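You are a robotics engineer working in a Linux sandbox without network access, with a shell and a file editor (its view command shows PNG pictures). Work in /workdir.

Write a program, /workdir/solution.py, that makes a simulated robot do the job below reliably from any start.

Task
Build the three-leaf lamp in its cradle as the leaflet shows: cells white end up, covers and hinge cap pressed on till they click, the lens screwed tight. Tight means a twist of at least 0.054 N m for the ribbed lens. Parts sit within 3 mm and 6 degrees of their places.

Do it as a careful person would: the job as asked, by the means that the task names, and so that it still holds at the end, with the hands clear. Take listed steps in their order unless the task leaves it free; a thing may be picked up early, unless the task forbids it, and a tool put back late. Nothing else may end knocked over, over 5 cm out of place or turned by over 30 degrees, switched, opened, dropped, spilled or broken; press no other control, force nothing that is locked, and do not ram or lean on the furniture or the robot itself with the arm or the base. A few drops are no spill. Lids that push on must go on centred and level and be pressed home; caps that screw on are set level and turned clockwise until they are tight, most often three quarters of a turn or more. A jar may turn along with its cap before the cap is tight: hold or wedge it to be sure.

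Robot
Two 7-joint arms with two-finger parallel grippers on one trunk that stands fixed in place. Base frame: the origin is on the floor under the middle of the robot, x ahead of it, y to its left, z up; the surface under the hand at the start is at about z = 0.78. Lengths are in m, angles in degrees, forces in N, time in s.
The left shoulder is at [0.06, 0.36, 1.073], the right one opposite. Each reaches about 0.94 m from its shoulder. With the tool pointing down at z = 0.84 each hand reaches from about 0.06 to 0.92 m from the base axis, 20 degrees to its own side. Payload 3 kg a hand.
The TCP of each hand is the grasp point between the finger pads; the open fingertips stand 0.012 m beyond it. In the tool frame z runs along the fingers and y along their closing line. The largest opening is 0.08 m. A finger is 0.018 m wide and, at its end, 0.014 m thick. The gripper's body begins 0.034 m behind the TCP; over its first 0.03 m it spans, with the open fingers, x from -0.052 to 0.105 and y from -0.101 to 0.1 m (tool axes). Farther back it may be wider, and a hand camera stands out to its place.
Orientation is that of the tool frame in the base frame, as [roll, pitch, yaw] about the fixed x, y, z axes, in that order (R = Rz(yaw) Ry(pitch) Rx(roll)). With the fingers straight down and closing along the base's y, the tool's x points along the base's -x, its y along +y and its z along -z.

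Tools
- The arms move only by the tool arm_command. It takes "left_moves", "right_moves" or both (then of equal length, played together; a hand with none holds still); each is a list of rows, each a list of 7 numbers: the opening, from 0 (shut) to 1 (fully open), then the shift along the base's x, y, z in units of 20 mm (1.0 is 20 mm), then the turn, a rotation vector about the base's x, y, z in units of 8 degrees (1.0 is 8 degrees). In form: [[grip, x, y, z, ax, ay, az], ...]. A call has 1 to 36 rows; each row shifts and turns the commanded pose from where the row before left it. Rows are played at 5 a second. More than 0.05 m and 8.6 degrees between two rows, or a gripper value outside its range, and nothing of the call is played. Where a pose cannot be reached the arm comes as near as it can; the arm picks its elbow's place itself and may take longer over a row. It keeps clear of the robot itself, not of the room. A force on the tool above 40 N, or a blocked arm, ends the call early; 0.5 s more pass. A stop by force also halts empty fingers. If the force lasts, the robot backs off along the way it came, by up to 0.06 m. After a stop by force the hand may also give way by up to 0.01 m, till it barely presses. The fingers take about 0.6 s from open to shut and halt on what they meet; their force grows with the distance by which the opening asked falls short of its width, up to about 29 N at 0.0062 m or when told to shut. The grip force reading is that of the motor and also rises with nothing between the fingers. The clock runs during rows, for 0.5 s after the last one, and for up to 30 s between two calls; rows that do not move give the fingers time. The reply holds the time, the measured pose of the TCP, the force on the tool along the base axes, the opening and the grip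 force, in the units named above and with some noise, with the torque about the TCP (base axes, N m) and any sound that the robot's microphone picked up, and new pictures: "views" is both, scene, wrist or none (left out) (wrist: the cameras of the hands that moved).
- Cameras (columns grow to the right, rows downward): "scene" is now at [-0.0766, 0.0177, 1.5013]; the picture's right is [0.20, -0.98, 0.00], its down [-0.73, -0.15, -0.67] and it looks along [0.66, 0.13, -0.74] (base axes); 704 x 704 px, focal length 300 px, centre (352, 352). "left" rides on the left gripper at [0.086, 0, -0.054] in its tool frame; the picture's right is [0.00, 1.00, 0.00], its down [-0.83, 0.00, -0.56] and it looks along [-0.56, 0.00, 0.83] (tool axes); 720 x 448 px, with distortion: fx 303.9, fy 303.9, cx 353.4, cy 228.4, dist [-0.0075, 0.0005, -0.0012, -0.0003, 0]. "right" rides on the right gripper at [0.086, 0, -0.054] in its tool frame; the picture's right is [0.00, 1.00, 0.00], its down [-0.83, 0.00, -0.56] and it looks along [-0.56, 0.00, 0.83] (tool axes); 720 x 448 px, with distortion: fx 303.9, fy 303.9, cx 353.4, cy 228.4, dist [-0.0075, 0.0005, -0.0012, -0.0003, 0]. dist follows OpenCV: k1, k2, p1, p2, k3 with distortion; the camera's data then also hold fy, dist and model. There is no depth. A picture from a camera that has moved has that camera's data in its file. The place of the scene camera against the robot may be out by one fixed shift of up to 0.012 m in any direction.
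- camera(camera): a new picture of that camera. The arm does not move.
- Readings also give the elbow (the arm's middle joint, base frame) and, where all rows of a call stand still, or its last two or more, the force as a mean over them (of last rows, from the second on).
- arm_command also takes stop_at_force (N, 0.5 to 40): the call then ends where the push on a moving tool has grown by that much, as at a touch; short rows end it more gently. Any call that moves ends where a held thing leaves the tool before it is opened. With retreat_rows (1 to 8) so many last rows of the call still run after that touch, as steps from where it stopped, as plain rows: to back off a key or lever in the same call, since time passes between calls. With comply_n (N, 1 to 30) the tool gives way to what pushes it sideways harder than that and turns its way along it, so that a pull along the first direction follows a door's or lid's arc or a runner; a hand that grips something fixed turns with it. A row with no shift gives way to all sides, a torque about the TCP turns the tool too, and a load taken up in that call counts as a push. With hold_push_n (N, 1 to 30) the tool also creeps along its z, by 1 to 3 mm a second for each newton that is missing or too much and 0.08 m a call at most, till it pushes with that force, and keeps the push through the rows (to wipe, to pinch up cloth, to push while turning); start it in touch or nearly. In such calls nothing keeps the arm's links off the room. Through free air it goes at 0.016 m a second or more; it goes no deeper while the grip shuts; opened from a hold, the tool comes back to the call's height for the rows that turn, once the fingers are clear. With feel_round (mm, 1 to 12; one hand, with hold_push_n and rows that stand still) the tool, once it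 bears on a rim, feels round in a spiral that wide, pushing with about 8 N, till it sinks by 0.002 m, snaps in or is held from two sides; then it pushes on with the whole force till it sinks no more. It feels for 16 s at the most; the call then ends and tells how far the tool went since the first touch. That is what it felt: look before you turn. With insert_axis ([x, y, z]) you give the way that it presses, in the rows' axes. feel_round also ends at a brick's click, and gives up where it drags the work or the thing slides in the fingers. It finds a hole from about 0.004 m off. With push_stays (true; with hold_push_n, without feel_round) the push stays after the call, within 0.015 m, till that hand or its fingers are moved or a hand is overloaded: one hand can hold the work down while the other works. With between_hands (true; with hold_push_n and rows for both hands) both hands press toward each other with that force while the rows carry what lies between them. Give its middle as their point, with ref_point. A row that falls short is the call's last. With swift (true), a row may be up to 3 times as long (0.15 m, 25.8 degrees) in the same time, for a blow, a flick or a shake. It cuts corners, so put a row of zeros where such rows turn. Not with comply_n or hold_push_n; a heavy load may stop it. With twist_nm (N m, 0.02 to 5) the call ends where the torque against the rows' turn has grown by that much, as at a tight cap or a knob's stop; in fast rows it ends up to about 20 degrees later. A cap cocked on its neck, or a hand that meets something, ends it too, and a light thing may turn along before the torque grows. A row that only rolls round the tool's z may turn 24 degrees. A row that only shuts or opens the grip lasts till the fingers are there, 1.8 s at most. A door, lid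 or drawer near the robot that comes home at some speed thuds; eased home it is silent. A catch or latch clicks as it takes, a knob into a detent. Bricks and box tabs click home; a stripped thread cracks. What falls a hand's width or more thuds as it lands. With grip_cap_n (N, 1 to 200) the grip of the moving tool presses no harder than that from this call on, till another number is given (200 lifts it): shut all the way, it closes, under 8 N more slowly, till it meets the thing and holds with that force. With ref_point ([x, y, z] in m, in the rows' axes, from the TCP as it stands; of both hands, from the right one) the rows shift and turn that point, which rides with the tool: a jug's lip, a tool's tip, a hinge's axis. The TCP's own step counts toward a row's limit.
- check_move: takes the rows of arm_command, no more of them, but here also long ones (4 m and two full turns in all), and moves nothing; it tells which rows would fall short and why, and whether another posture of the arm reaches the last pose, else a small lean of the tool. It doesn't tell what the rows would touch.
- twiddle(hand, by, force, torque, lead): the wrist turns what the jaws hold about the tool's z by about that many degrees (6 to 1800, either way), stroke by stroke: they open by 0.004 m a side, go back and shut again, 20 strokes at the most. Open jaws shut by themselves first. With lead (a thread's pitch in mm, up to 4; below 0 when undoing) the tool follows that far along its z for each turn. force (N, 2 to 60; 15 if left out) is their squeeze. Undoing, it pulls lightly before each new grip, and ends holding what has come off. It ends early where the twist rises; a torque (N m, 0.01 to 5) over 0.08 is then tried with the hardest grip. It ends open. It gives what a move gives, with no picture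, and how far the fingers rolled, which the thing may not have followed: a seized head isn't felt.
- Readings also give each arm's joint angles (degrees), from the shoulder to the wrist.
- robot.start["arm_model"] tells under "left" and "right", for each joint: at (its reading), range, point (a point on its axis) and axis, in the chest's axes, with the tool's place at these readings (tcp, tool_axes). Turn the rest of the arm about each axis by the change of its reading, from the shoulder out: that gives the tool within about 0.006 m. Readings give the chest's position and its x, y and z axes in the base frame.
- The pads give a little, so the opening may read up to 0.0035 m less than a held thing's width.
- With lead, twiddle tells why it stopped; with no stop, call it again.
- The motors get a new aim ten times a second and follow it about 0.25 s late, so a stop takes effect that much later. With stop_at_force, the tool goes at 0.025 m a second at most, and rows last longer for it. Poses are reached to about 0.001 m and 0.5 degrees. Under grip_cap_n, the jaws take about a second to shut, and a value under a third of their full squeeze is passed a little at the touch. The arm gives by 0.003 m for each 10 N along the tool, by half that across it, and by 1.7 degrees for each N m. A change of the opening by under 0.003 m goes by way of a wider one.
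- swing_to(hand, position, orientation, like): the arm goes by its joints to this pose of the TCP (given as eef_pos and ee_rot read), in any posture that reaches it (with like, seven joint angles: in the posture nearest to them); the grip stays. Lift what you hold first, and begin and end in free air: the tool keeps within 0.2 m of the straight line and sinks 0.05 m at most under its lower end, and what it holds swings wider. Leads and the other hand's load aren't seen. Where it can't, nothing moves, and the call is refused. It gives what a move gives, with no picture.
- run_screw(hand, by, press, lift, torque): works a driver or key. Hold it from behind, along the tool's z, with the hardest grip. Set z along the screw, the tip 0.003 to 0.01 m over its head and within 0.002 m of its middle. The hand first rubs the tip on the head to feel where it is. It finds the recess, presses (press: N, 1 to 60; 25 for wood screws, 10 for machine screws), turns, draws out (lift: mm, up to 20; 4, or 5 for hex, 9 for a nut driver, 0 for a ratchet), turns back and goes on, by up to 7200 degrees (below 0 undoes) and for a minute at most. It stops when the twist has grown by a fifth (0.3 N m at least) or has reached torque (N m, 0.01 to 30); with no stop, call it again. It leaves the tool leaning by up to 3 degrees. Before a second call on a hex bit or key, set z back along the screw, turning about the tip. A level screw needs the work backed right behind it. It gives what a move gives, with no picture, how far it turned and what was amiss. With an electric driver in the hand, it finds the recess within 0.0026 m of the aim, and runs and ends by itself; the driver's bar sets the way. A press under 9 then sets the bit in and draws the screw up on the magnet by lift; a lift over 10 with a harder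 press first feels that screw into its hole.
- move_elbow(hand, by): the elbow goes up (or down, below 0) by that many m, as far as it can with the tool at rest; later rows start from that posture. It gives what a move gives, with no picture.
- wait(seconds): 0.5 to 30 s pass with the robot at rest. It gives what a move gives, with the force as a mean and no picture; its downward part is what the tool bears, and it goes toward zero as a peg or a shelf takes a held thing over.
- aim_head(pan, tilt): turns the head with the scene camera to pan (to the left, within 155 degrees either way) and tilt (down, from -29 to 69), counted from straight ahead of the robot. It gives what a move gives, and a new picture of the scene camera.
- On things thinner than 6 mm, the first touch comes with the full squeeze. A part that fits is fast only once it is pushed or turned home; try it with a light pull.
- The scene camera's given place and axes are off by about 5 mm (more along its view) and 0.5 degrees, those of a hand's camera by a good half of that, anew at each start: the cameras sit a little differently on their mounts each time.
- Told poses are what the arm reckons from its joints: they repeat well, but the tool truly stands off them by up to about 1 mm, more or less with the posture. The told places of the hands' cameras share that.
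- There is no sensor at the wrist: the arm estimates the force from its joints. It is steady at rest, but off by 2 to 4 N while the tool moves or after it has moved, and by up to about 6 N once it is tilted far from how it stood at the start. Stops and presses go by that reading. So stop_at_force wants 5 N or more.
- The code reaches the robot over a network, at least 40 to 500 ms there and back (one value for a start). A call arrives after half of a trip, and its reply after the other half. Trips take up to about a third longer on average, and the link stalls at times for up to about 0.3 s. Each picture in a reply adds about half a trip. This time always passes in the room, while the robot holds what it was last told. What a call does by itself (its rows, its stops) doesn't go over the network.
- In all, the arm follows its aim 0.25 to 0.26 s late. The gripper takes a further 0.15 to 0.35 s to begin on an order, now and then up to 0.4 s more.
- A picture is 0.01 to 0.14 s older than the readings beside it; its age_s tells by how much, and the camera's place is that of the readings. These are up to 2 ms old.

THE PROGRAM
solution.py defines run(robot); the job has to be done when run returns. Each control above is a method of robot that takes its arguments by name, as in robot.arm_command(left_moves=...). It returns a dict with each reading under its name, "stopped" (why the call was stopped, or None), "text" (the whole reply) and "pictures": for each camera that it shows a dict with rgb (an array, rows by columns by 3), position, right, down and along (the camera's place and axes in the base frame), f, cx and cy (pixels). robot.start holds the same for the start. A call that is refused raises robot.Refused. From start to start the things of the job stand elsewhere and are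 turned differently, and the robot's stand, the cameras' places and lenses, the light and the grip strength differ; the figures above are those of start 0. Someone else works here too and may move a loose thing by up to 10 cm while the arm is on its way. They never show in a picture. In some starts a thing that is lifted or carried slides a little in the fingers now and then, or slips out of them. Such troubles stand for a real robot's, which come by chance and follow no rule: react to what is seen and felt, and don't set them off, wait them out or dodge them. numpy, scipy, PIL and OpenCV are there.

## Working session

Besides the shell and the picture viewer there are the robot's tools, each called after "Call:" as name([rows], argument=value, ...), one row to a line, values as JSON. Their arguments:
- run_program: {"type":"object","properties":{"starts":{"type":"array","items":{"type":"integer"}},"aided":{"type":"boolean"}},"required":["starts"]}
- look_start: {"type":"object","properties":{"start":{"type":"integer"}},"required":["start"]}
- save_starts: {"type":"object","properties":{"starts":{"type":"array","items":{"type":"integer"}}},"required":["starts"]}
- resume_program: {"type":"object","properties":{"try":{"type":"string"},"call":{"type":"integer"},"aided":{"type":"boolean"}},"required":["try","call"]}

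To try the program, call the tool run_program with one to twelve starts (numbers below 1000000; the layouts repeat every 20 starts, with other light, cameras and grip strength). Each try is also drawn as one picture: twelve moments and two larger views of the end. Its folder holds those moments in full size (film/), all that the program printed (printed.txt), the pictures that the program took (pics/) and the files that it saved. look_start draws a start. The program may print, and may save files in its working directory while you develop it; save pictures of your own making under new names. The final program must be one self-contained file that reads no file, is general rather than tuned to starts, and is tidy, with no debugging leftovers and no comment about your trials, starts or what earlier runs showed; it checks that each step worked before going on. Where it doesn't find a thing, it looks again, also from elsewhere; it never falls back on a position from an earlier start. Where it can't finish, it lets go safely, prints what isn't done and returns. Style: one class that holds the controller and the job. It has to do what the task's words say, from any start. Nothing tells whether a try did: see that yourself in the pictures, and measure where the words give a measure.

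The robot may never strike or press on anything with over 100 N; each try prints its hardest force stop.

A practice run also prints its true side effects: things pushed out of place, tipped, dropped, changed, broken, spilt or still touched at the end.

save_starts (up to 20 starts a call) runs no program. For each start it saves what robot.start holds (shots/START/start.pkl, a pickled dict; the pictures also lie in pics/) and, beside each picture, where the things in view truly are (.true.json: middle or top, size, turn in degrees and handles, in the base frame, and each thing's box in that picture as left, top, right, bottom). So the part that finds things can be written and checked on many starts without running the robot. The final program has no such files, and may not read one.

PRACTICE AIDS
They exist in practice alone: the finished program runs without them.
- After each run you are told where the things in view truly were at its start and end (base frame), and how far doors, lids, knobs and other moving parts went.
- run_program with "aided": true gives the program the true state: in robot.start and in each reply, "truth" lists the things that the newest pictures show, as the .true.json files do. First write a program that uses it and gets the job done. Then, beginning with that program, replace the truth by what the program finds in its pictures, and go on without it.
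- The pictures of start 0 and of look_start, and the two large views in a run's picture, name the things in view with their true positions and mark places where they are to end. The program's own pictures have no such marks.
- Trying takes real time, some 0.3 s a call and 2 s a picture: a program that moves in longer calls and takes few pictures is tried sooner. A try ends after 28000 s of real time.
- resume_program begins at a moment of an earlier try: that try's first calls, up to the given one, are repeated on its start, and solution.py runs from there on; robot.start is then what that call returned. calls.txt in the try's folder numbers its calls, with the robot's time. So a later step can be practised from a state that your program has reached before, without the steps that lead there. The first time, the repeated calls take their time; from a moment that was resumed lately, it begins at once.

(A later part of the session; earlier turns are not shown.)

View /workdir/v/a.png

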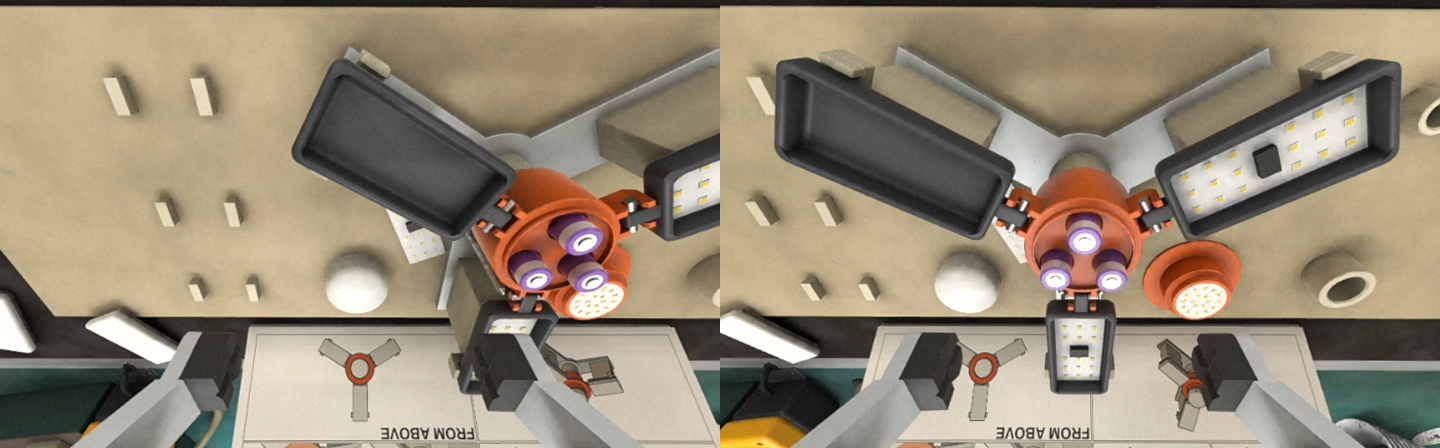

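```bash
cd /workdir && wc -l src/* && cat mk.sh && cat src/e_plan.py
```

```text
   243 src/a_geom.py
   127 src/b_models.py
   195 src/c_vision.py
   228 src/d_detect.py
   385 src/e_plan.py
   854 src/f_job.py
  2032 total
#!/bin/bash
# usage: mk.sh dev [max setbacks] [stop at kind] | final
cd /workdir
cat src/[a-f]_*.py > solution.py
if [ "$1" = dev ]; then echo "MAX_SETBACKS = ${2:-3}; STOP_AT = '${3}'; DROPS = dict($4)" >> solution.py; cat dev/wrap.py >> solution.py; fi
python -m py_compile solution.py && wc -l solution.py


# ---------------------------------------------------------------- planning

SIDE = {"left": 1, "right": -1}
OTHER = {"left": "right", "right": "left"}
ROUND = range(0, 360, 15)
NO_WAY = Record(cost=np.inf)


def fitting(turns, entry, beyond, slack, force, drops=(0,), lean=55, tip=(0, 0, 0), aim=0.8):
    """How a part goes into its seat.

    turns: those about its axis that leave it the same. entry: how deep it goes in.
    beyond: how much deeper the hand aims. slack: how far short it may stop. force: the most that it may take.
    drops: the heights from which it may be let go. lean: the most that the tool may lean.
    tip and aim: its point that goes in first, and how truly that must be aimed.
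    """
    return Record(turns=turns, entry=entry, beyond=beyond, slack=slack, force=force, drops=drops, lean=lean,
                  tip=tip, aim=aim)


FITTING = {
    "hub": fitting((0, 120, 240), entry=26, beyond=1, slack=4, force=8, drops=(0, 6, 12, 16)),
    "cell": fitting(ROUND, entry=36, beyond=0, slack=5, force=7, drops=(10, 14, 18, 22), lean=33),
    "leaf": fitting((0,), entry=7, beyond=2, slack=2.5, force=6, tip=(51, 0, 5), aim=0.45),
    "strip": fitting((0, 180), entry=10, beyond=3, slack=5, force=6, drops=(0, 9.6, *range(12, 27, 2))),
    "cover": fitting((0, 180), entry=4, beyond=4, slack=2.5, force=8),
    "cap": fitting(ROUND, entry=14, beyond=4, slack=3.5, force=8, drops=(0, 2.5, 5)),
    "lens": fitting(ROUND, entry=4, beyond=3, slack=2, force=6)}
# The snap fits, and how proud each may seem to stand once it has been pressed home.
SNAPS = {"cover": 2, "cap": 1.3}
# How well a part's outline must show to be taken as in its seat; an empty seat has some of the same edges.
SEEN = {"hub": 0.3, "cell": 0.36, "leaf": 0.4, "strip": 0.6, "cover": 0.65, "cap": 0.42, "lens": 0.46}
LENS_PITCH, LENS_TRAVEL, LENS_TORQUE = 2.0, 4.0, 0.08

# The hub and the leaves have some play in the cradle: how much, about which point, and what rides on them.
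PLAY = {"hub": Record(spread=(0.3, 0.3, 0.15, 1.2, 1.2, 1.5), pivot=(0, 0, 13), riders=("cap", "lens")),
        "leaf": Record(spread=(0.7, 0.6, 0.2, 0.4, 0.3, 0.8), pivot=(0, 0, 0), riders=("strip", "cover"))}


def spaced(low, high, step):
    return range(low, high + 1, step)


def grips(width, yaws, pitches, points, axes=np.eye(4), twists=((0, 0, 0),), wall=0):
    """Tool poses in a part's frame that shut on that width. points are x, z, how far the TCP stays back, and a cost.

    With a twist (turns about x and z, and a step aside) the tool comes askew, and the shutting fingers bring the
    part in line. With wall, the grip is on a hollow part's wall, so far from its axis.
    Grips of one family differ only in their twist or, on a round part, in their yaw.
    """
    found = []
    for pitch, flip, (x, z, back, cost) in product(pitches, (0, 180), points):
        family, tool = object(), turn("y", pitch) @ turn("z", flip) @ DOWN @ shift(z=-back)
        for about_x, about_z, aside in twists:
            twist = turn("x", about_x) @ turn("z", about_z) @ shift(y=aside)
            skew, roll = np.arcsin(abs((inv(tool) @ twist @ tool)[1, [0, 2]]))
            span = (width + 18 * np.sin(skew)) / np.cos(skew) + 2 * abs(aside)
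            for yaw in yaws:
                at = axes @ turn("z", yaw) @ shift(x, wall, z)
                found.append(Record(
                    pose=at @ tool, take=at @ twist @ tool, width=width, span=span, wall=wall,
                    family=(family, 0 if yaws is ROUND else yaw), plain=not (about_x or about_z or aside),
                    cost=cost + min(abs(pitch), 90) / 40 + 5 * skew + 14 * roll + abs(aside) / 8))
    return found


def plate_grips(z, blind_cost):
    """Across a leaf or a cover: from above or below, also askew, and by its two faces.

    blind_cost is added where the camera is not on the side of the hinge.
    """
    def places(reach, step, *backs):
        return [(x, z, back, abs(x) / 25 + cost) for x in spaced(-reach, reach, step) for back, cost in backs]

    found = grips(40, [0], [*spaced(-50, 50, 10), -90, 90, *spaced(140, 220, 20)],
                  places(35, 7, (8, 0), (11, 0.8), (13.5, 1.8)))
    found += grips(40, [0], (-20, 0, 20, 180), places(21, 14, (9, 1), (11.5, 1.8)),
                   twists=list(product((-12, -6, 0, 6, 12), (-40, -28, -15, 0, 15, 28, 40), [0])))
    found += grips(13, [0], (0, 180), [(x, y, 4, 2) for x in (-20, 20) for y in (-13, 13)],
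                   axes=shift(z=6.5) @ turn("x", 90))
    for grip in found:
        grip.cost += blind_cost * (grip.pose[0, 0] < 0)
    return found


def strip_points(reach, step, *backs):
    return [(x, 0.8, back, abs(x) / 25 + cost) for x in spaced(-reach, reach, step) for back, cost in backs]


def corner_grips(pitch):
    """Across a cell that leans on something, with just the corners of the pads."""
    sine, cosine = np.sin(np.radians(pitch)), np.cos(np.radians(pitch))
    points = [(0, z, 12 + (9 * cosine - 3.8) / sine, 3) for z in (17, 22, 27, 32)]
    return grips(14, (-9, 0, 9), [pitch], points, twists=[(0, 0, aside) for aside in (-14, -7, 0, 7, 14)])


GRIPS = {
    "hub": grips(56, (0, 120, 240), spaced(-40, 40, 10), [(4.5, 56, 0, 0), (4.5, 58, 5, 0.4), (4.5, 68, 0, 0.8)])
    + grips(56, (0, 120, 240), [0], [(6.5, 68, 0, 2)])
    + grips(56, spaced(0, 345, 15), (50, 62, 75, 90, 105), [(0, 49, 2, 1), (0, 49, 7, 1.6)],
            twists=[(about_x, 0, 0) for about_x in (-24, -12, 0, 12, 24)])
    + grips(15, (0, 120, 240), spaced(30, 105, 15), [(37, 65, 6, 2.5), (37, 65, 9, 3)])
    + grips(25.8, spaced(0, 330, 30), spaced(60, 180, 15), [(0, 16, 2, 1), (0, 17, 8, 2)]),
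    "cell": grips(14, ROUND, spaced(0, 180, 10), [(0, 41, 3, 0), (0, 41, 6, 0.5), (0, 39, 9, 1), (0, 30, 9, 1.3),
                                                  (0, 20, 8, 1.5), (0, 10, 5, 1.2), (0, 10, 8, 1.5)])
    + grips(14, ROUND, [180], [(0, 5, 9, 2)]) + [grip for pitch in spaced(44, 70, 2) for grip in corner_grips(pitch)],
    "leaf": plate_grips(6.5, 1.5),
    "cover": plate_grips(9, 0),
    "strip": grips(30, [0], (-20, 0, 20), strip_points(24, 12, (4, 0), (7, 2)))
    + grips(8, [90], [0], [(0, 3.8, 10, 5.5)]) + grips(12, [0], [0], [(0, 3.8, 10, 6)])
    + grips(30, [0], spaced(160, 200, 10), strip_points(24, 12, (7, 1), (9, 1.5), (10.5, 3)))
    + grips(74, [90], spaced(150, 210, 10), strip_points(12, 6, (7, 1.5), (9, 2), (10.5, 3.5))),
    "cap": grips(53.8, ROUND, (0, 10), [(0, 10, 10, 0), (0, 10, 14, 1.5)])
    + grips(53.8, ROUND, (75, 90), [(0, 13.5, 9, 2)]) + grips(53.8, ROUND, (25, 40, 52, 62), [(0, 17, 4.5, 2)])
    + grips(18.2, ROUND, (165, 180, 195), [(0, 1, 4, 2), (0, 1, 7, 3)], wall=31.9),
    "lens": grips(51, ROUND, [*spaced(0, 60, 10), 75, 90, 110, 135, 160, 180], [(0, 9, 7.5, 0), (0, 9, 12, 0.8)])}


def misfit(item, seat):
    """How far any point of the part lies aside of where it belongs, and how far any stands proud."""
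    offset = inv(seat) @ item.pose
    if FITTING[item.kind].turns is ROUND:
        offset = offset @ turn("z", -heading(offset[:3, 0]))
    moves = carry(offset, item.form.corners) - item.form.corners
    return norm(moves[:, :2], axis=1).max(), moves[:, 2].max()


def yaw_of(pose):
    """How far a tool pose is turned about itself, taking it as a lean from pointing down and such a turn."""
    return np.degrees(np.arctan2(-pose[1, 0] - pose[0, 1], pose[1, 1] - pose[0, 0]))


def easy_yaw(hand, pose):
    """The yaw at which the last joint is in the middle of its range."""
    return heading(pose[:2, 3] - (60, 360 * SIDE[hand])) - 45 * SIDE[hand]


def strain(hand, pose):
    """A cost for a tool pose: infinite where the arm won't reach it."""
    wrist = pose[:3, 3] - 207 * pose[:3, 2] - (60, 360 * SIDE[hand], 1073)
    along = wrist @ pose[:3, 2]
    stretch = np.hypot(along, np.sqrt(wrist @ wrist - along ** 2) - 88)
    twist = abs(wrap(yaw_of(pose) - easy_yaw(hand, pose)))
    lean = np.degrees(np.arccos(min(max(-pose[2, 2], -1), 1)))
    if not 200 < stretch < 714 or twist > 152 or lean > 100:
        return np.inf
    return lean / 40 + (twist / 150) ** 2 * 0.6 + max(stretch - 670, 0) / 40


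def between(hand, start, yaw, goal, count=None):
    """Poses from start (whose yaw, not wrapped, is given) to goal, a row apart, and the last one's yaw."""
    lean, goal_lean = (rotvec(facing(-pose[:3, 2])) for pose in (start, goal))
    middle = yaw if abs(wrap(yaw_of(goal) - yaw)) < 10 else easy_yaw(hand, goal)
    goal_yaw = middle + wrap(yaw_of(goal) - middle)
    way = goal[:3, 3] - start[:3, 3]
    count = count or int(max(norm(way) / 40, (norm(goal_lean - lean) + abs(goal_yaw - yaw)) / 8.2)) + 1
    return [shift(*(start[:3, 3] + share * way)) @ spin(lean + share * (goal_lean - lean))
            @ turn("z", yaw + share * (goal_yaw - yaw)) @ DOWN for share in np.arange(1, count + 1) / count], goal_yaw


def hand_things(pose, opening):
    return [thing("fingers", finger_form(round(opening)), pose), thing("body", FORMS["body"], pose)]


def hand_room(pose, opening, things, enough=6.0):
    """How far the hand stays from the things; its body is given a wider berth than its fingers."""
    things = [item for item in things if item.form.radius + 300 > norm(centre(item) - pose[:3, 3])]
    room = clearance(carry(pose, finger_form(round(opening)).skin), things, enough)
    return room if room < 0 else min(room, clearance(carry(pose, FORMS["body"].skin), things, enough + 3) - 3)


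def least_room(poses, things):
    """The least room that the hand has at these poses and openings, as a cost."""
    least = np.inf
    for pose, opening in poses:
        least = min(least, hand_room(pose, opening, things))
        if least <= 1:
            return np.inf
    return 1.5 / least - 0.25


def clears_part(kind, grip):
    """Whether the open hand can come to that grip without touching the part itself."""
    return grip.wall or hand_room(grip.take, grip.span + 6, [thing(kind, FORMS[kind], np.eye(4))]) > -0.3


def approach(pose, grip, things):
    """The cost of the room that the hand has as it comes to the grip at that pose, and its best opening."""
    options = [(np.inf, 0)]
    for gap, cost in ((7, 0), (3.5, 0.6)):
        opening = min(grip.span + 2 * gap, 80)
        if cost < min(options)[0]:
            way = [(pose, opening), (pose, grip.span), (pose @ shift(z=-18), opening), (pose @ shift(z=-40), opening)]
            options.append((cost + least_room(way, things), opening))
    return min(options)


def cheapest(options, extra):
    """The options, cheapest first, once each has been given its extra cost; works out no more of those than it must."""
    done = []
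    for option in sorted((option for option in options if option.cost < np.inf), key=lambda option: option.cost):
        while done and done[0].cost <= option.cost:
            yield done.pop(0)
        option.cost += extra(option)
        if option.cost < np.inf:
            done = sorted(done + [option], key=lambda other: other.cost)
    yield from done


def by_family(function):
    """Remembers what a function of a hand and a grip gave for each family of grips."""
    memory = {}

    def remembered(hand, grip):
        if (hand, grip.family) not in memory:
            memory[hand, grip.family] = function(hand, grip)
        return memory[hand, grip.family]

    return remembered


def placements(places, things, hand, grip):
    """The ways to bring a part, so held, to one of the places and let go of it there, the best first."""
    def room(option):
        return least_room([(option.pose @ shift(z=-back), grip.width + 7) for back in (0, 25)], things)

    options = [Record(place=place, pose=place.pose @ grip.pose, cost=place.cost) for place in places]
    for option in options:
        upright = option.pose[2, 2] < -np.cos(np.radians(option.place.lean))
        option.cost += strain(hand, option.pose) if upright else np.inf
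    return cheapest(options, room)


def best_placement(places, things, hand, grip):
    return next(placements(places, things, hand, grip), NO_WAY)


def seat_places(kind, seat):
    """Where a part can be let go so that it ends in its seat."""
    rules = FITTING[kind]
    return [Record(pose=shift(z=drop) @ seat @ turn("z", angle), turn=turn("z", angle), drop=drop, lean=rules.lean,
                   cost=2 * drop / rules.entry) for angle in rules.turns for drop in rules.drops]


def on_bench(board, point, margin=0):
    x, y, _ = carry(inv(board), point)
    return margin - 132 < x < 320 - margin and margin - 570 < y < 700 - margin


def elbow_room(point, things):
    """How far the things stay from a part at this point, and the first of them (the cradle) from a hand over it."""
    beside = clearance((point + 10 * UP)[None], standing(things), 99)
    return min(beside + 50, clearance((point + 50 * UP)[None], things[:1], 150))


def free_spots(kind, board, things):
    """Points on the board or the bench with room for a part, each with a cost: the best few on either side."""
    found = []
    for side in (1, -1):
        spots = [carry(board, (x, y * side, -8 * (y > 400)))
                 for y in (*spaced(130, 330, 40), 450, 500) for x in spaced(-45, 90, 45)]
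        spots = [(spot, elbow_room(spot, things)) for spot in spots]
        spots = [(spot, (150 - room) / 50 + norm(spot - board[:3, 3]) / 500) for spot, room in spots
                 if clearance((spot + 5 * UP)[None], standing(things), 99) > FORMS[kind].radius + 8]
        found += sorted(spots, key=lambda entry: entry[1])[:4]
    return found


def upright_places(kind, board, things):
    """Where a part can be put by, the right way up."""
    spots = [(carry(board, (*HUB_RING, 1)), 0)] if kind == "hub" else free_spots(kind, board, things)
    return [Record(pose=shift(*spot) @ turn("z", yaw), lean=73, cost=cost)
            for spot, cost in spots for yaw in range(0, 360, 30)]


def loose_places(item, grip, spots):
    """Where a part can be put by as it hangs in that grip from a hand that points down."""
    hanging = DOWN @ inv(grip.pose)
    lowest = min(carry(hanging, item.form.corners)[:, 2].min(), -14)
    return [Record(pose=shift(*(spot - lowest * UP)) @ turn("z", yaw) @ hanging, lean=5, cost=6 + cost)
            for spot, cost in spots for yaw in (-90, 0, 90)]


def slides(part, board, things):
    """The directions and distances in which the part can slide, each with a cost for where it ends."""
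    def grippable(pose, grip):
        return min(strain(hand, pose) for hand in SIDE) < 1.5 and approach(pose, grip, things)[0] < 1

    skin = carry(part.pose, part.form.skin) + 1.5 * UP
    least = min(clearance(skin, things, 1), 0) - 0.5
    simple = [grip for grip in GRIPS[part.kind]
              if grip.plain and grip.cost < 6 and part.pose[2, :3] @ grip.take[:3, 2] < -0.9]
    for angle, length in product(range(0, 360, 30), (30, 60, 90, 130)):
        step = carry(turn("z", angle), (length, 0, 0))
        end = centre(part) + step
        way = (skin + share * step for share in np.linspace(0.1, 1, 6))
        if on_bench(board, end, 18) and all(clearance(points, things, 1) > least for points in way):
            gripped = any(grippable(shift(*step) @ part.pose @ grip.take, grip) for grip in simple[::3])
            yield angle, step, length / 100 - elbow_room(end, things) / 30 + 8 * (not gripped)


def shoves(part, hands, board, things):
    """The ways to slide the part into the open with the shut fingertips, behind it or on top of it, the best first."""
    def extra(way):
        if least_room([(shift(z=up) @ way.pose, 0) for up in (0, 25)], things + [part] * (not way.on_top)) == np.inf:
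            return np.inf
        return least_room([(shift(*(share * way.step)) @ way.pose, 0) for share in (0.3, 0.6, 1)], things)

    ways, size = [], part.form.high - part.form.low
    for angle, step, cost in slides(part, board, things):
        frame = shift(*centre(part)) @ turn("z", angle)
        x, y, z = carry(inv(frame) @ part.pose, part.form.skin).T
        tops = [share * size.max() * (inv(frame) @ part.pose)[:2, size.argmax()] for share in (0, -0.27, 0.27)]
        points = [((a, b, z[np.hypot(x - a, y - b) < 22].max()), True) for a, b in tops]
        levels = [level for level in z.min() + np.array([3.5, 10, 20]) if level < z[abs(y) < 18].max() - 1.5]
        points += [((x[(abs(y) < 18) & (z > level)].min() - gap, 0, level), False)
                   for level in levels for gap in (6, 18)]
        for (point, on_top), yaw, lean in product(points, range(0, 360, 30), (0, -25, 25, -50, 50)):
            pose = frame @ shift(*point) @ turn("z", yaw) @ turn("y", lean) @ DOWN @ shift(9 * np.sign(lean), 0, -12)
            for hand, more in hands.items():
                effort = (strain(hand, pose) + strain(hand, shift(*step) @ pose)) / 2
                ways.append(Record(hand=hand, pose=pose, step=step + 6 * unit(step), on_top=on_top,
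                                   cost=cost + more + 5 * on_top + effort))
    return cheapest(ways, extra)


def handovers(kind, onward, things, giver, first):
    """The ways for the other hand to take over a part that the giver holds by the first grip, the best first."""
    taker, giving = OTHER[giver], hand_things(first.pose, first.width + 7)

    def extra(option):
        second = option.grip
        cost = onward(taker, second).cost
        rooms = (hand_room(second.pose @ shift(z=-back), second.width + 14, giving) for back in (0, 30))
        if cost == np.inf or min(rooms) < 4:
            return np.inf
        tools = {giver: first.pose, taker: second.pose}
        level = turn("x", -90) @ inv(facing(tools["right"][:3, 2] - tools["left"][:3, 2]))
        meetings = [Record(pose=shift(400, 0, z) @ turn("z", yaw) @ turn("y", roll) @ level, cost=(z - 970) / 200)
                    for z in (970, 1050) for yaw in (-20, 0, 20) for roll in range(0, 360, 30)]
        for meeting in meetings:
            meeting.cost += sum(strain(hand, meeting.pose @ tool) for hand, tool in tools.items()) / 2
        ranked = cheapest(meetings, lambda one: least_room([(one.pose @ tool, 80) for tool in tools.values()], things))
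        meeting = next(ranked, NO_WAY)
        if meeting is not NO_WAY:
            option.pose, option.taking = meeting.pose @ first.pose, meeting.pose @ second.pose
        return cost + meeting.cost if clears_part(kind, second) else np.inf

    seconds = [Record(grip=grip, cost=grip.cost) for grip in GRIPS[kind]
               if grip.plain and grip.pose[2, 2] < -0.6 and grip.pose[:3, 2] @ first.pose[:3, 2] < 0.4]
    return cheapest(sorted(seconds, key=lambda option: option.cost)[:60], extra)


def alike(pose, other):
    """Whether two poses are within 12 mm and 18 degrees of each other."""
    return norm(pose[:3, 3] - other[:3, 3]) < 12 and (pose[:3, :3] * other[:3, :3]).sum() > 2.9


def picks(part, hands, things, routes, failed):
    """The ways to pick the part up: for each route in turn the best few.

    A route is a name and a function of the hand and the grip that gives the best way on from there.
    failed: tool poses at which a grip has not worked; those like them come later.
    """
    def extra(onward, plan):
        pick = plan.pick
        if pick.room is None:
            pick.room, pick.opening = approach(pick.pose, pick.grip, things)
        if pick.room == np.inf or not clears_part(part.kind, pick.grip):
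            return np.inf
        plan.onward = onward(pick.hand, pick.grip)
        return pick.room + plan.onward.cost

    if FITTING[part.kind].turns is ROUND:
        part.pose = part.pose @ turn("z", heading(part.pose[2, :2]))
    from_above = [grip for grip in GRIPS[part.kind] if part.pose[2, :3] @ grip.take[:3, 2] < -0.4]
    options = [Record(hand=hand, grip=grip, pose=part.pose @ grip.take, cost=grip.cost + cost, room=None)
               for hand, cost in hands.items() for grip in from_above]
    for pick in options:
        pick.cost += strain(pick.hand, pick.pose) + 1.5 * sum(alike(pick.pose, pose) for pose in failed)
    for route, onward in routes:
        plans = [Record(pick=pick, route=route, cost=pick.cost) for pick in options]
        yield from islice(cheapest(plans, partial(extra, onward)), 15)
```

```bash
cd /workdir && cat src/f_job.py
```

```text
# ---------------------------------------------------------------- the job

class Setback(Exception):
    """Something did not work out; the job looks again and tries anew."""


class LampBuilder:
    """Drives the two arms and keeps track of where everything is."""

    def __init__(self, robot):
        self.robot, self.reply = robot, robot.start
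        self.mishaps = (Setback, robot.Refused, ValueError, cv2.error)
        # For each hand: how far it truly stands off its readings, its commanded pose and its commanded opening.
        self.bias = {hand: np.zeros(3) for hand in SIDE}
        self.aim = {hand: self.tool(hand) for hand in SIDE}
        self.opening = dict.fromkeys(SIDE, 80.0)
        # For each hand's camera: its white balance and its pose in the tool frame.
        self.gain = dict.fromkeys(SIDE, np.ones(3))
        self.mount = dict.fromkeys(SIDE, shift(86, 0, -54) @ turn("z", 90) @ turn("x", -34.23))
        # The fixed things; the parts that lie about, are in a hand, are being placed or are built in.
        self.cradle, self.station = None, []
        self.loose, self.held, self.placing, self.built = [], {}, None, {}
        self.play, self.last_seen, self.failed_grips = {}, {}, []
        self.snaps, self.pressed, self.popped = 0, 0, False
        self.surveyed, self.tight = False, False

    def call(self, control, **arguments):
        """Works a control of the robot, and keeps count of the snap fits that are heard to take or to pop open."""
        reply = getattr(self.robot, control)(**arguments)
        heard = str(reply.get("heard"))
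        self.snaps += heard.count("snap") - heard.count("pop")
        self.popped |= "pop" in heard
        return reply

    # ------------------------------------------------------------ moving

    def tool(self, hand):
        pose = shift(*(1000 * np.array(self.reply[hand + "_eef_pos"]) + self.bias[hand]))
        pose[:3, :3] = Rotation.from_euler("xyz", self.reply[hand + "_ee_rot"], degrees=True).as_matrix()
        return pose

    def width(self, hand):
        return 1000 * self.reply[hand + "_width"]

    def world(self, *without):
        """All known things but these and those in the hands."""
        things = [*self.station, *self.built.values(), *self.loose]
        return [item for item in things if all(item is not one for one in without)]

    def in_hand(self, hand, tool):
        """What the hand holds, as it would be with the tool at that pose."""
        return [thing(item.kind, item.form, tool @ item.pose) for holder, item in self.held.items() if holder == hand]

    def path(self, hand, corners, count=None):
        """The poses of the rows that lead from the present aim through the corners, with a halt at each."""
        joints, poses = self.reply[hand + "_joint angles"], [self.aim[hand]]
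        yaw = SIDE[hand] * (joints[6] - joints[0] - joints[2])
        yaw += wrap(yaw_of(poses[0]) - yaw)
        for corner in corners:
            steps, yaw = between(hand, poses[-1], yaw, corner, count)
            poses += steps + steps[-1:] * (not count)
        return poses

    def rows(self, hand, poses):
        return [[self.opening[hand] / 80, *((b[:3, 3] - a[:3, 3]) / 20).tolist(), *(rotvec(b @ inv(a)) / 8).tolist()]
                for a, b in zip(poses, poses[1:])]

    def reaches(self, hand, corners):
        rows = self.rows(hand, self.path(hand, corners, 36 // len(corners)))
        return "fall short" not in self.call("check_move", **{hand + "_moves": rows})["text"]

    def move(self, hand, *corners, force=None, again=True, **options):
        """Moves in straight lines; with a force, only till it touches. Tells whether it got there."""
        rows = self.rows(hand, self.path(hand, corners))
        if force:
            options["stop_at_force"] = force
        for first in range(0, len(rows), 36):
            self.reply = self.call("arm_command", **{hand + "_moves": rows[first:first + 36]}, **options)
            if self.reply["stopped"]:
                break
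        goal, tool, stopped = corners[-1], self.tool(hand), self.reply["stopped"]
        if stopped:
            way = unit(goal[:3, 3] - self.aim[hand][:3, 3])
            goal = shift(*(way * (way @ (tool[:3, 3] - goal[:3, 3])))) @ goal
        miss = inv(goal) @ tool
        astray = norm(rotvec(miss)) > 2.5 or norm(miss[:3, 3]) > 3
        if not astray:
            self.aim[hand] = goal @ shift(*(0.25 * miss[:3, 3])) @ spin(0.25 * rotvec(miss))
        else:
            pressing = not stopped and norm(self.reply[hand + "_ft_force"]) > 7
            self.aim[hand] = goal if pressing else tool
        self.check_hold(hand)
        if force or not (stopped or astray):
            return not (stopped or astray)
        if again and not stopped:
            return self.move(hand, goal, again=False)
        raise Setback(f"the {hand} hand did not get where it was sent ({stopped})")

    def ease(self, hand, *corners):
        """Moves slowly where nothing should be met."""
        if not self.move(hand, *corners, force=9):
            raise Setback(f"the {hand} hand met something on its way")

    def check_hold(self, hand):
        """Notices a part that has left the fingers."""
        item = self.held.get(hand)
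        if item and self.width(hand) < max(item.width - 6, 2):
            self.last_seen[item.kind] = self.tool(hand)[:3, 3]
            del self.held[hand]
            raise Setback(f"the {item.kind} slipped out of the fingers")

    def grip(self, hand, opening):
        self.opening[hand] = min(float(opening), 80.0)
        self.reply = self.call("arm_command", **{hand + "_moves": self.rows(hand, [self.aim[hand]] * 2)})

    def travel(self, hand, goal):
        """Goes up, across and down to the goal, no higher than it takes to pass over everything."""
        start = self.aim[hand]
        things = self.world() + hand_things(self.aim[OTHER[hand]], 80)
        opening = max(self.opening[hand], self.width(hand))

        def free(pose):
            rooms = [clearance(carry(item.pose, item.form.skin), things, 20) for item in self.in_hand(hand, pose)]
            return min([hand_room(pose, opening, things, 20)] + rooms) > 17

        for height in max(start[2, 3], goal[2, 3]) + np.arange(0, 260, 20):
            corners = [placed(pose, (*pose[:2, 3], height)) for pose in (start, goal)]
            if all(free(pose) for pose in self.path(hand, corners) if pose[2, 3] > height - 0.01):
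                break
        self.move(hand, *[corner for corner, pose in zip(corners, (start, goal)) if height > pose[2, 3] + 1], goal)

    def wound_up(self, hand):
        """Whether the arm has got into a posture from which straight moves soon run into the ends of its joints."""
        _, _, upper_arm, _, forearm, wrist, _ = self.reply[hand + "_joint angles"]
        return max(abs(upper_arm), abs(forearm)) > 110 or wrist < 10

    def park(self, hand):
        """Takes the hand out of the way, and its arm back into the posture that it began in."""
        goal = shift(400, 520 * SIDE[hand], 1130) @ DOWN
        try:
            if norm(self.aim[hand][:3, 3] - goal[:3, 3]) > 20:
                self.travel(hand, goal)
        except Setback:
            if not self.wound_up(hand):
                raise
        if self.wound_up(hand):
            self.reply = self.call("swing_to", hand=hand, position=(goal[:3, 3] / 1000).tolist(),
                                   orientation=[180, 0, 180], like=list(self.robot.start[hand + "_joint angles"]))
            self.aim[hand] = self.tool(hand)
            self.check_hold(hand)

    def hands_for(self, point):
        """The hands that may work at the point, each with a cost."""
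        return {hand: norm(point[:2] - (60, 360 * side)) / 300 + 0.3 * (self.aim[hand][2, 3] > 1100)
                for hand, side in SIDE.items() if side * point[1] > -200}

    def nearest_hand(self, point):
        """The hand best placed for the point; the other one makes way."""
        hands = self.hands_for(point)
        hand = min(hands, key=hands.get)
        self.park(OTHER[hand])
        return hand

    # ------------------------------------------------------------ looking

    def view(self, hand, picture, tool):
        view = make_view(picture, tool @ self.mount[hand], self.gain[hand])
        view.tool, view.picture, view.hand = tool, picture, hand
        other = hand_things(self.tool(OTHER[hand]), self.width(OTHER[hand]))
        view.fingers = hand_things(tool, self.width(hand))[:1] + other
        return view

    def look(self, hand):
        return self.view(hand, self.call("camera", camera=hand)["pictures"][hand], self.tool(hand))

    def look_from(self, hand, pose):
        """A view from that pose, or from as near to it as the arm gets."""
        self.opening[hand] = 80.0
        with suppress(Setback):
            self.travel(hand, pose)
        return self.look(hand)

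    def find_station(self):
        """Finds the board with the cradle, and calibrates both hand cameras on the way."""
        views = []
        for x, y in ((470, 220), (600, 260), (470, 520), (330, 260)):
            views += [self.look_from(hand, shift(x, y * side, 1130) @ DOWN) for hand, side in SIDE.items()]
            board = find_board(views)
            poses = [board @ turn("z", yaw) @ shift(x=-24) for yaw in (0, 180)]
            rivals = [fit([thing(kind, FORMS[kind], pose) for kind in ("cradle", "board")],
                          views, [], (8, 8, 4, 0.2, 0.2, 1.5)) for pose in poses]
            best = max(rivals, key=lambda result: result.support)
            if best.support > 0.25:
                break
        else:
            raise Setback("the cradle is nowhere to be seen")
        self.set_station(best.items[0].pose)
        survey = []
        for hand in ("right", "left"):
            survey += self.calibrate(hand, [view for view in views if view.hand == hand])
        leaflet = thing("leaflet", FORMS["leaflet"], self.cradle.pose @ shift(172, 20, -8))
        self.station += fit([leaflet], survey, self.station, (12, 40, 0.3, 0.05, 0.05, 2)).items
        self.scan(survey, list(COUNT))
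        self.surveyed = True

    def set_station(self, pose):
        pose = shift(*pose[:3, 3]) @ turn("z", heading(pose[:3, 0]))
        kinds = ("cradle", "board", "holders", "bench", "rails", "surroundings")
        self.station = [thing(kind, FORMS[kind], pose) for kind in kinds]
        self.cradle = self.station[0]

    def calibrate(self, hand, earlier):
        """Works out the camera's colour cast and mount from the finger pads and the level cradle.

        Gives two views of that hand's half of the bench.
        """
        side, origin = SIDE[hand], self.cradle.pose
        self.park(OTHER[hand])
        poses = [origin @ shift(-30, side * y, 272) @ DOWN for y in (360, 140)]
        poses += [shift(*origin[:3, 3]) @ turn("z", -side * yaw) @ shift(-45, 0, 180) @ DOWN for yaw in (0, 60, 120)]
        shots = [self.look_from(hand, pose) for pose in poses]
        self.gain[hand] = board_gain(shots[:2], origin)
        views = [self.view(hand, shot.picture, shot.tool) for shot in shots + earlier]

        def fit_pads(spread):
            own = [Record(**{**vars(view), "eye": self.mount[hand], "fingers": []}) for view in views]
            self.set_mount(hand, views, inv(fit([thing("pads", FORMS["pads"], np.eye(4))], own, [], spread).motion))

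        fit_pads((3, 3, 4, 0.02, 0.02, 0.02))
        cradle = fit([self.cradle], views[2:5], [], (5, 5, 3, 0.5, 0.5, 1)).items[0]
        self.set_station(cradle.pose)
        motions = [(view.tool, fit([self.cradle], [view], [], (2, 2, 2, 0.5, 0.5, 0.5)).motion) for view in views[2:5]]
        tilts = [rotvec(inv(tool) @ inv(motion) @ tool) for tool, motion in motions]
        self.set_mount(hand, views, spin(np.median(tilts, axis=0) * (1, 1, 0)))
        fit_pads((0.7, 0.7, 0.7, 0.01, 0.01, 0.5))
        self.set_station(fit([self.cradle], views[2:5], [], (1.5, 1.5, 1.5, 0.01, 0.01, 0.5)).items[0].pose)
        return views[:2]

    def set_mount(self, hand, views, correction):
        self.mount[hand] = correction @ self.mount[hand]
        for view in views:
            view.eye = view.tool @ self.mount[hand]

    def levels(self, view, pixel):
        """The heights on which a part that shows at this pixel may lie: the bench, the board or the cradle."""
        top, levels = self.cradle.pose[2, 3], []
        point = at_height(view, pixel, top + 10)
        x, y, _ = carry(inv(self.cradle.pose), point)
        if on_bench(self.cradle.pose, point):
            levels.append(top if -110 < x < 160 and abs(y) < 395 else top - 8)
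        if self.built and norm(at_height(view, pixel, top + 85)[:2] - self.cradle.pose[:2, 3]) < 135:
            levels.append(top + 78)
        return levels

    def scan(self, views, wanted):
        """Brings the loose parts up to date with the views, and looks for more of the wanted kinds."""
        wanted = set(wanted)
        for item in list(self.loose):
            if all(in_frame(view, project(view, centre(item)), 30) for view in views):
                others = self.world(item)
                signs = [evidence(view, COLOURS[item.form.main], others) for view in views]
                fresh = judged(item, views, signs, others, views[0].eye[:3, 3], item.flat)
                if item.kind in wanted or fresh.merit < item.merit - 0.2:
                    fresh = best_variant(fresh, views, signs, others, views[0].eye[:3, 3])
                if fresh.merit > 0.55:
                    item.pose, item.merit, item.flat = fresh.pose, fresh.merit, fresh.flat
                elif fresh.shown > 0.5:
                    self.loose = [other for other in self.loose if other is not item]
                    self.last_seen[item.kind] = centre(item)
                    wanted.add(item.kind)
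        missing = sorted({kind for kind, index in PARTS if (kind, index) not in self.built})
        for colour in sorted({FORMS[kind].main for kind in wanted}, key=lambda colour: COLOURS[colour] == "white"):
            kinds = [kind for kind in missing if FORMS[kind].main == colour]
            found = find_parts(views, COLOURS[colour], kinds, self.world(), self.levels)
            self.loose += [item for item in found if on_bench(self.cradle.pose, centre(item))]
        kept = []
        for item in sorted(self.loose, key=lambda item: -item.merit):
            rivals = kept + [other for other in self.built.values() if other.kind == item.kind]
            if all(max(overlap(item, other), overlap(other, item)) < 0.15 for other in rivals):
                kept.append(item)
        self.loose = kept

    def look_around(self, point, kind, yaw=0):
        """Scans the place from two sides, and from two more if a part there is in doubt. Gives the views."""
        hand, views = self.nearest_hand(point), []
        above = shift(*point[:2], max(point[2] + 125, 930)) @ turn("z", yaw)
        for pair in (((-35, 45), (-35, -45)), ((-100, 0), (40, 0))):
< truncated lines 290-544 >
...n.pick, views)
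            if plan.route != "aside":
                return hand if plan.route == "direct" else self.hand_over(hand, seat)
            self.set_down(hand)
        raise Setback(f"no good grip on the {kind} is to be had")

    def insert(self, hand, key):
        """Brings the held part over its seat by sight and lowers it in by feel."""
        kind, rules = key[0], FITTING[key[0]]

        def goal(height, nudge=(0, 0)):
            return self.seat(*key) @ shift(*nudge, height) @ place.turn @ inv(self.held[hand].pose)

        def offset():
            pose = self.measure_held(hand, self.register(hand))
            return inv(self.seat(*key)) @ pose @ inv(place.turn)

        def room():
            return hand_room(goal(place.drop), self.held[hand].width + 7, self.world())

        for _ in range(3):
            place = self.choose(hand, seat_places(kind, self.seat(*key)))
            entry = max(rules.entry, place.drop)
            self.travel(hand, goal(entry + 28))
            offset()
            if room() > 0:
                break
        self.placing = Record(hand=hand, turn=place.turn, left_at=self.seat(*key) @ place.turn)
        for nudge in ((0, 0), (0, 0), (0, 0.6), (0, -0.6), (0.6, 0), (-0.6, 0)):
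            if room() < -5:
                raise Setback(f"the {kind} has slid too far in the fingers")
            if kind in ("leaf", "cap"):
                self.watch_hub(hand, goal(entry + 12))
            self.ease(hand, goal(entry + 12, nudge), goal(entry + 6, nudge))
            offset()
            for height in (3, 2.5, 3, 2.5):
                self.ease(hand, goal(entry + height, nudge))
                if norm((carry(offset(), rules.tip) - rules.tip)[:2] - nudge) < rules.aim:
                    break
            self.move(hand, goal(place.drop or -rules.beyond, nudge), force=rules.force)
            proud = misfit(thing(kind, FORMS[kind], offset()), np.eye(4))[1]
            if proud < place.drop + rules.slack or self.has_snapped(kind):
                return
            self.move(hand, shift(z=entry + 12 - min(proud, entry)) @ self.aim[hand])
            offset()
        raise Setback(f"the {kind} does not go into its place")

    def hub_leans(self, limit):
        """Whether the hub leans in its socket by more than that; till all cells are in, it does so by their weight."""
        return ("cell", 2) in self.built and norm(rotvec(self.play["hub", 0])[:2]) > limit

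    def look_at_hub(self, hand, tool):
        """Follows the hub's play from close above, with the hand turned like that tool pose."""
        top = carry(self.built["hub", 0].pose, (0, 0, 75))
        x, y, z = top - tool[:3, :3] @ (45, 0, 65)
        self.travel(hand, placed(tool, (x, y, max(z, top[2] + 60))))
        self.register(hand)

    def watch_hub(self, hand, tool):
        """Makes sure of the hub before a leaf or the cap goes on from that tool pose; a part that misses tips it."""
        item = self.held[hand]
        if item.kind == "cap" or item.pose[0, 0] < 0 or self.hub_leans(1.8):
            self.look_at_hub(hand, tool)
            self.travel(hand, tool)
        if self.hub_leans(2.2):
            raise Setback("the hub leans in its socket")

    def settle_hub(self):
        """Takes hold of a hub that leans, by its cap if that is on, and sets it straight."""
        hub = self.built["hub", 0]
        hand, top = self.nearest_hand(centre(hub)), self.built.get(("cap", 0), hub)
        self.opening[hand] = 80.0
        self.look_at_hub(hand, turn("z", easy_yaw(hand, hub.pose)) @ DOWN)
        plan = next(picks(top, {hand: 0}, self.world(top, hub), [("none", lambda *_: Record(cost=0))], []), None)
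        if plan and self.hub_leans(1.8):
            pose, self.opening[hand] = plan.pick.pose, plan.pick.opening
            self.travel(hand, pose @ shift(z=-45))
            self.ease(hand, pose)
            self.grip(hand, 0)
            self.move(hand, self.seat("hub", 0) @ inv(hub.pose) @ pose, force=15)
            self.grip(hand, plan.pick.opening)
            self.move(hand, self.aim[hand] @ shift(z=-45))
            self.look_at_hub(hand, self.aim[hand])

    def snap_fits(self):
        """The covers and the cap that are on, the latest first."""
        return [key for key in reversed(self.built) if key[0] in SNAPS]

    def has_snapped(self, kind):
        """Whether the part that is being placed has been heard to snap home already."""
        return kind in SNAPS and self.snaps > len(self.snap_fits())

    def press(self, hand, item, force):
        """Presses down with the shut fingers on the middle of the item, or on whatever stands on it there."""
        middle = carry(item.pose, item.form.high * UP)
        over = [carry(other.pose, other.form.skin) for other in (item, *self.built.values())]
        top = max(points[norm(points[:, :2] - middle[:2], axis=1) < 16, 2].max(initial=0) for points in over)
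        pose = shift(*middle[:2], top + 12) @ turn("z", yaw_of(self.aim[hand])) @ DOWN
        self.opening[hand] = 0.0
        self.travel(hand, shift(z=25) @ pose)
        self.move(hand, shift(z=-6 - force / 2) @ pose, force=force)
        self.move(hand, shift(z=25) @ pose)

    def press_home(self):
        """Presses the latest cover or the cap firmly. Where no snap is heard, looks at it and presses again."""
        keys = self.snap_fits()
        for count, key in enumerate(keys[:1] + (keys if self.popped else keys[:1]) * 2):
            hand = self.nearest_hand(centre(self.built[key]))
            if count:
                del self.built[key]
                self.check_seat(hand, key, SNAPS[key[0]])
            self.press(hand, self.built[key], 30 if count else 25)
            if self.snaps >= len(keys):
                break
        else:
            print("all snap fits sit flush and have been pressed again, but one snap went unheard")
        self.snaps, self.pressed, self.popped = len(keys), len(keys), False

    def inspect(self, hand, key, offset, left_at, yaws):
        """Looks at the seat from above with the hand at these yaws, and gives the part as it shows there.

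        The part should sit at that offset from the seat; left_at is where it was let go.
        """
        kind, views = key[0], []
        self.opening[hand] = 80.0
        for yaw in yaws:
            seat = self.seat(*key) @ offset
            self.travel(hand, placed(turn("z", yaw) @ DOWN, carry(seat, (0, 0, FORMS[kind].high[2] + 60))))
            views.append(self.register(hand, [thing(kind, FORMS[kind], seat)]))
        seat = self.seat(*key) @ offset
        rivals = ((seat, (0.7, 0.7, 0.4, 0.7, 0.7, 1.2)), (left_at, (2, 2, 3, 4, 4, 3)),
                  (shift(z=5) @ seat, (2, 2, 4, 8, 8, 4)))
        result = best_fit([fit([thing(kind, FORMS[kind], pose)], views, self.world(), spread)
                           for pose, spread in rivals])
        item = result.items[0]
        item.merit = result.support
        if kind == "cell" and not band_shows(item, views):
            item.pose = about_middle(item, flips(kind))[0]
        return item

    def confirm(self, key, limit=2, first=0):
        """Checks that the part just placed sits in its seat, and presses it down if it stands proud by the limit.

        Attempt 0 takes one view; the later ones take two.
        """
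        kind, placing = key[0], self.placing
        easy = easy_yaw(placing.hand, self.seat(*key))
        for attempt in range(first, 4):
            yaws = (easy + 50, easy - 50) if attempt else (yaw_of(self.aim[placing.hand]),)
            item = self.inspect(placing.hand, key, placing.turn, placing.left_at, yaws)
            aside, proud = misfit(item, self.seat(*key) @ placing.turn)
            in_line = item.merit > SEEN[kind] and aside < 3 and item.pose[2, 2] > 0
            if (in_line and proud < limit) or self.has_snapped(kind):
                self.placing = None
                self.built[key] = item
                self.play[key] = inv(self.seat(*key)) @ item.pose @ inv(placing.turn) if kind in PLAY else np.eye(4)
                self.arrange()
                return
            if in_line and kind in ("hub", "cell", *SNAPS):
                self.press(placing.hand, item, 10)
            elif attempt:
                break
        self.placing, self.last_seen[kind] = None, centre(item)
        if item.merit > SEEN[kind]:
            self.loose.append(item)
        raise Setback(f"the {kind} does not sit right")

    def check_seat(self, hand, key, limit):
        """Takes a close look whether a part that may be in its seat truly is."""
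        self.placing = Record(hand=hand, turn=np.eye(4), left_at=self.seat(*key))
        self.confirm(key, limit, first=1)

    def trace(self, key):
        """Looks for a part that was lost near its seat: it may have gone in, or lie in the way of the next one."""
        kind, point = key[0], self.seat(*key)[:3, 3]
        lost = sum(item.kind == kind for item in self.world()) < COUNT[kind]
        if lost and norm(self.last_seen.get(kind, 0) - point) < 120:
            try:
                self.check_seat(self.nearest_hand(point), key, 2)
            except Setback:
                self.placing = None
                self.look_around(point, kind)

    def install(self, key):
        """Fetches a part, seats it and checks it."""
        if not self.held and not self.placing:
            self.trace(key)
            if key in self.built:
                return
            if self.hub_leans(1.8):
                self.settle_hub()
        if self.held or not self.placing:
            hand = next(iter(self.held), None) or self.fetch(key[0], self.seat(*key))
            self.insert(hand, key)
            self.placing.left_at = self.let_go(hand).pose
        self.confirm(key)

    def twiddle(self, hand, angle, torque):
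        """Turns the lens by up to that angle, or till the twist has risen to the torque. Gives how far that was."""
        lead = LENS_PITCH if angle > 0 else -LENS_PITCH
        self.reply = self.call("twiddle", hand=hand, by=angle, force=6, torque=torque, lead=lead)
        self.aim[hand] = self.tool(hand)
        return self.reply["fingers rolled"]

    def tighten(self, hand):
        """Turns the lens till it takes the full twist and goes no further. Gives how far, or None if it never did."""
        turned = []
        while len(turned) < 10 and sum(turned) < 1500:
            turned.append(self.twiddle(hand, 900, LENS_TORQUE))
            if "twist" in str(self.reply["stopped"]) and turned[-1] < 6:
                return sum(turned)
        return None

    def straddle_lens(self, hand):
        """Brings the open fingers down round the lens."""
        cap = self.built["cap", 0]
        tool = turn("z", easy_yaw(hand, cap.pose)) @ DOWN
        self.opening[hand] = 66.0
        self.travel(hand, placed(tool, carry(cap.pose, (0, 0, 85))))
        self.register(hand)
        self.ease(hand, placed(tool, carry(cap.pose, (0, 0, 40))))

    def lens_is_down(self, hand):
        """Whether the lens shows at the bottom of its thread."""
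        key, home = ("lens", 0), shift(z=-LENS_TRAVEL)
        lens = self.built.pop(key)
        try:
            seen = self.inspect(hand, key, home, lens.pose, easy_yaw(hand, lens.pose) + np.array([50, -50]))
        finally:
            self.built[key] = lens
        return seen.merit > SEEN["lens"] and misfit(seen, self.seat(*key) @ home)[1] < 1.8

    def screw_lens(self):
        """Screws the lens tight. One that binds early or never takes is undone, to be set on anew."""
        key = "lens", 0
        hand = self.nearest_hand(self.seat(*key)[:3, 3])
        self.straddle_lens(hand)
        turned = self.tighten(hand)
        self.move(hand, shift(z=40) @ self.aim[hand])
        if turned is None or not (turned / 360 * LENS_PITCH > 0.85 * LENS_TRAVEL or self.lens_is_down(hand)):
            self.straddle_lens(hand)
            self.twiddle(hand, -900, 0.3)
            self.loose.append(self.built.pop(key))
            raise Setback("the lens does not screw down as it should")
        self.tight = True

    def recover(self):
        """After a setback: lifts the hands clear, unwinds the arms, and puts by what they still hold."""
        for hand in [hand for hand in SIDE if hand not in self.held]:
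            if self.aim[hand][2, 3] < 960 or self.held:
                self.grip(hand, self.width(hand) + 7)
                with suppress(Setback):
                    self.move(hand, self.aim[hand] @ shift(z=-45))
            if self.held or self.wound_up(hand):
                self.park(hand)
        for hand in list(self.held):
            self.placing = None
            try:
                self.move(hand, shift(z=25) @ self.aim[hand])
                self.set_down(hand)
            except Setback:
                self.park(hand)
                raise

    def stand_clear(self, hand):
        """Lowers what the hand may still hold till it bears on something, lets go of it, and parks the hand."""
        if hand in self.held:
            self.move(hand, placed(self.aim[hand], (*self.aim[hand][:2, 3], self.cradle.pose[2, 3])), force=6)
            self.let_go(hand)
        self.park(hand)

    def still_to_do(self):
        """The steps that are left, in their order, each as its name and what does it."""
        steps = [("finding the cradle", self.find_station)] * (not self.surveyed)
        if min(self.snaps, self.pressed) < len(self.snap_fits()) and not self.placing and not self.held:
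            steps.append((f"pressing home all {len(self.snap_fits())} snap fits", self.press_home))
        steps += [(f"{kind} {index + 1} of {COUNT[kind]}", partial(self.install, (kind, index)))
                  for kind, index in PARTS if (kind, index) not in self.built]
        return steps + [("screwing the lens tight", self.screw_lens)] * (not self.tight)

    def attempt(self, step):
        """Does a step; after a setback, gets ready to go on. Tells whether the step was done."""
        try:
            step()
            return True
        except self.mishaps as mishap:
            print("setback:", mishap)
        for _ in range(3):
            with suppress(*self.mishaps):
                self.recover()
                break
        return False

    def build(self):
        """Does the steps in their order, each in eight tries at the most, and leaves the hands clear."""
        tries = Counter()
        while steps := self.still_to_do():
            name, step = steps[0]
            tries[name] += 1
            if tries[name] > 8:
                break
            self.attempt(step)
        for hand in SIDE:
            for _ in range(3):
                if self.attempt(partial(self.stand_clear, hand)):
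                    break
        print("not done: " + ", ".join(name for name, _ in steps) if steps else "the lamp is built")


def run(robot):
    LampBuilder(robot).build()
```

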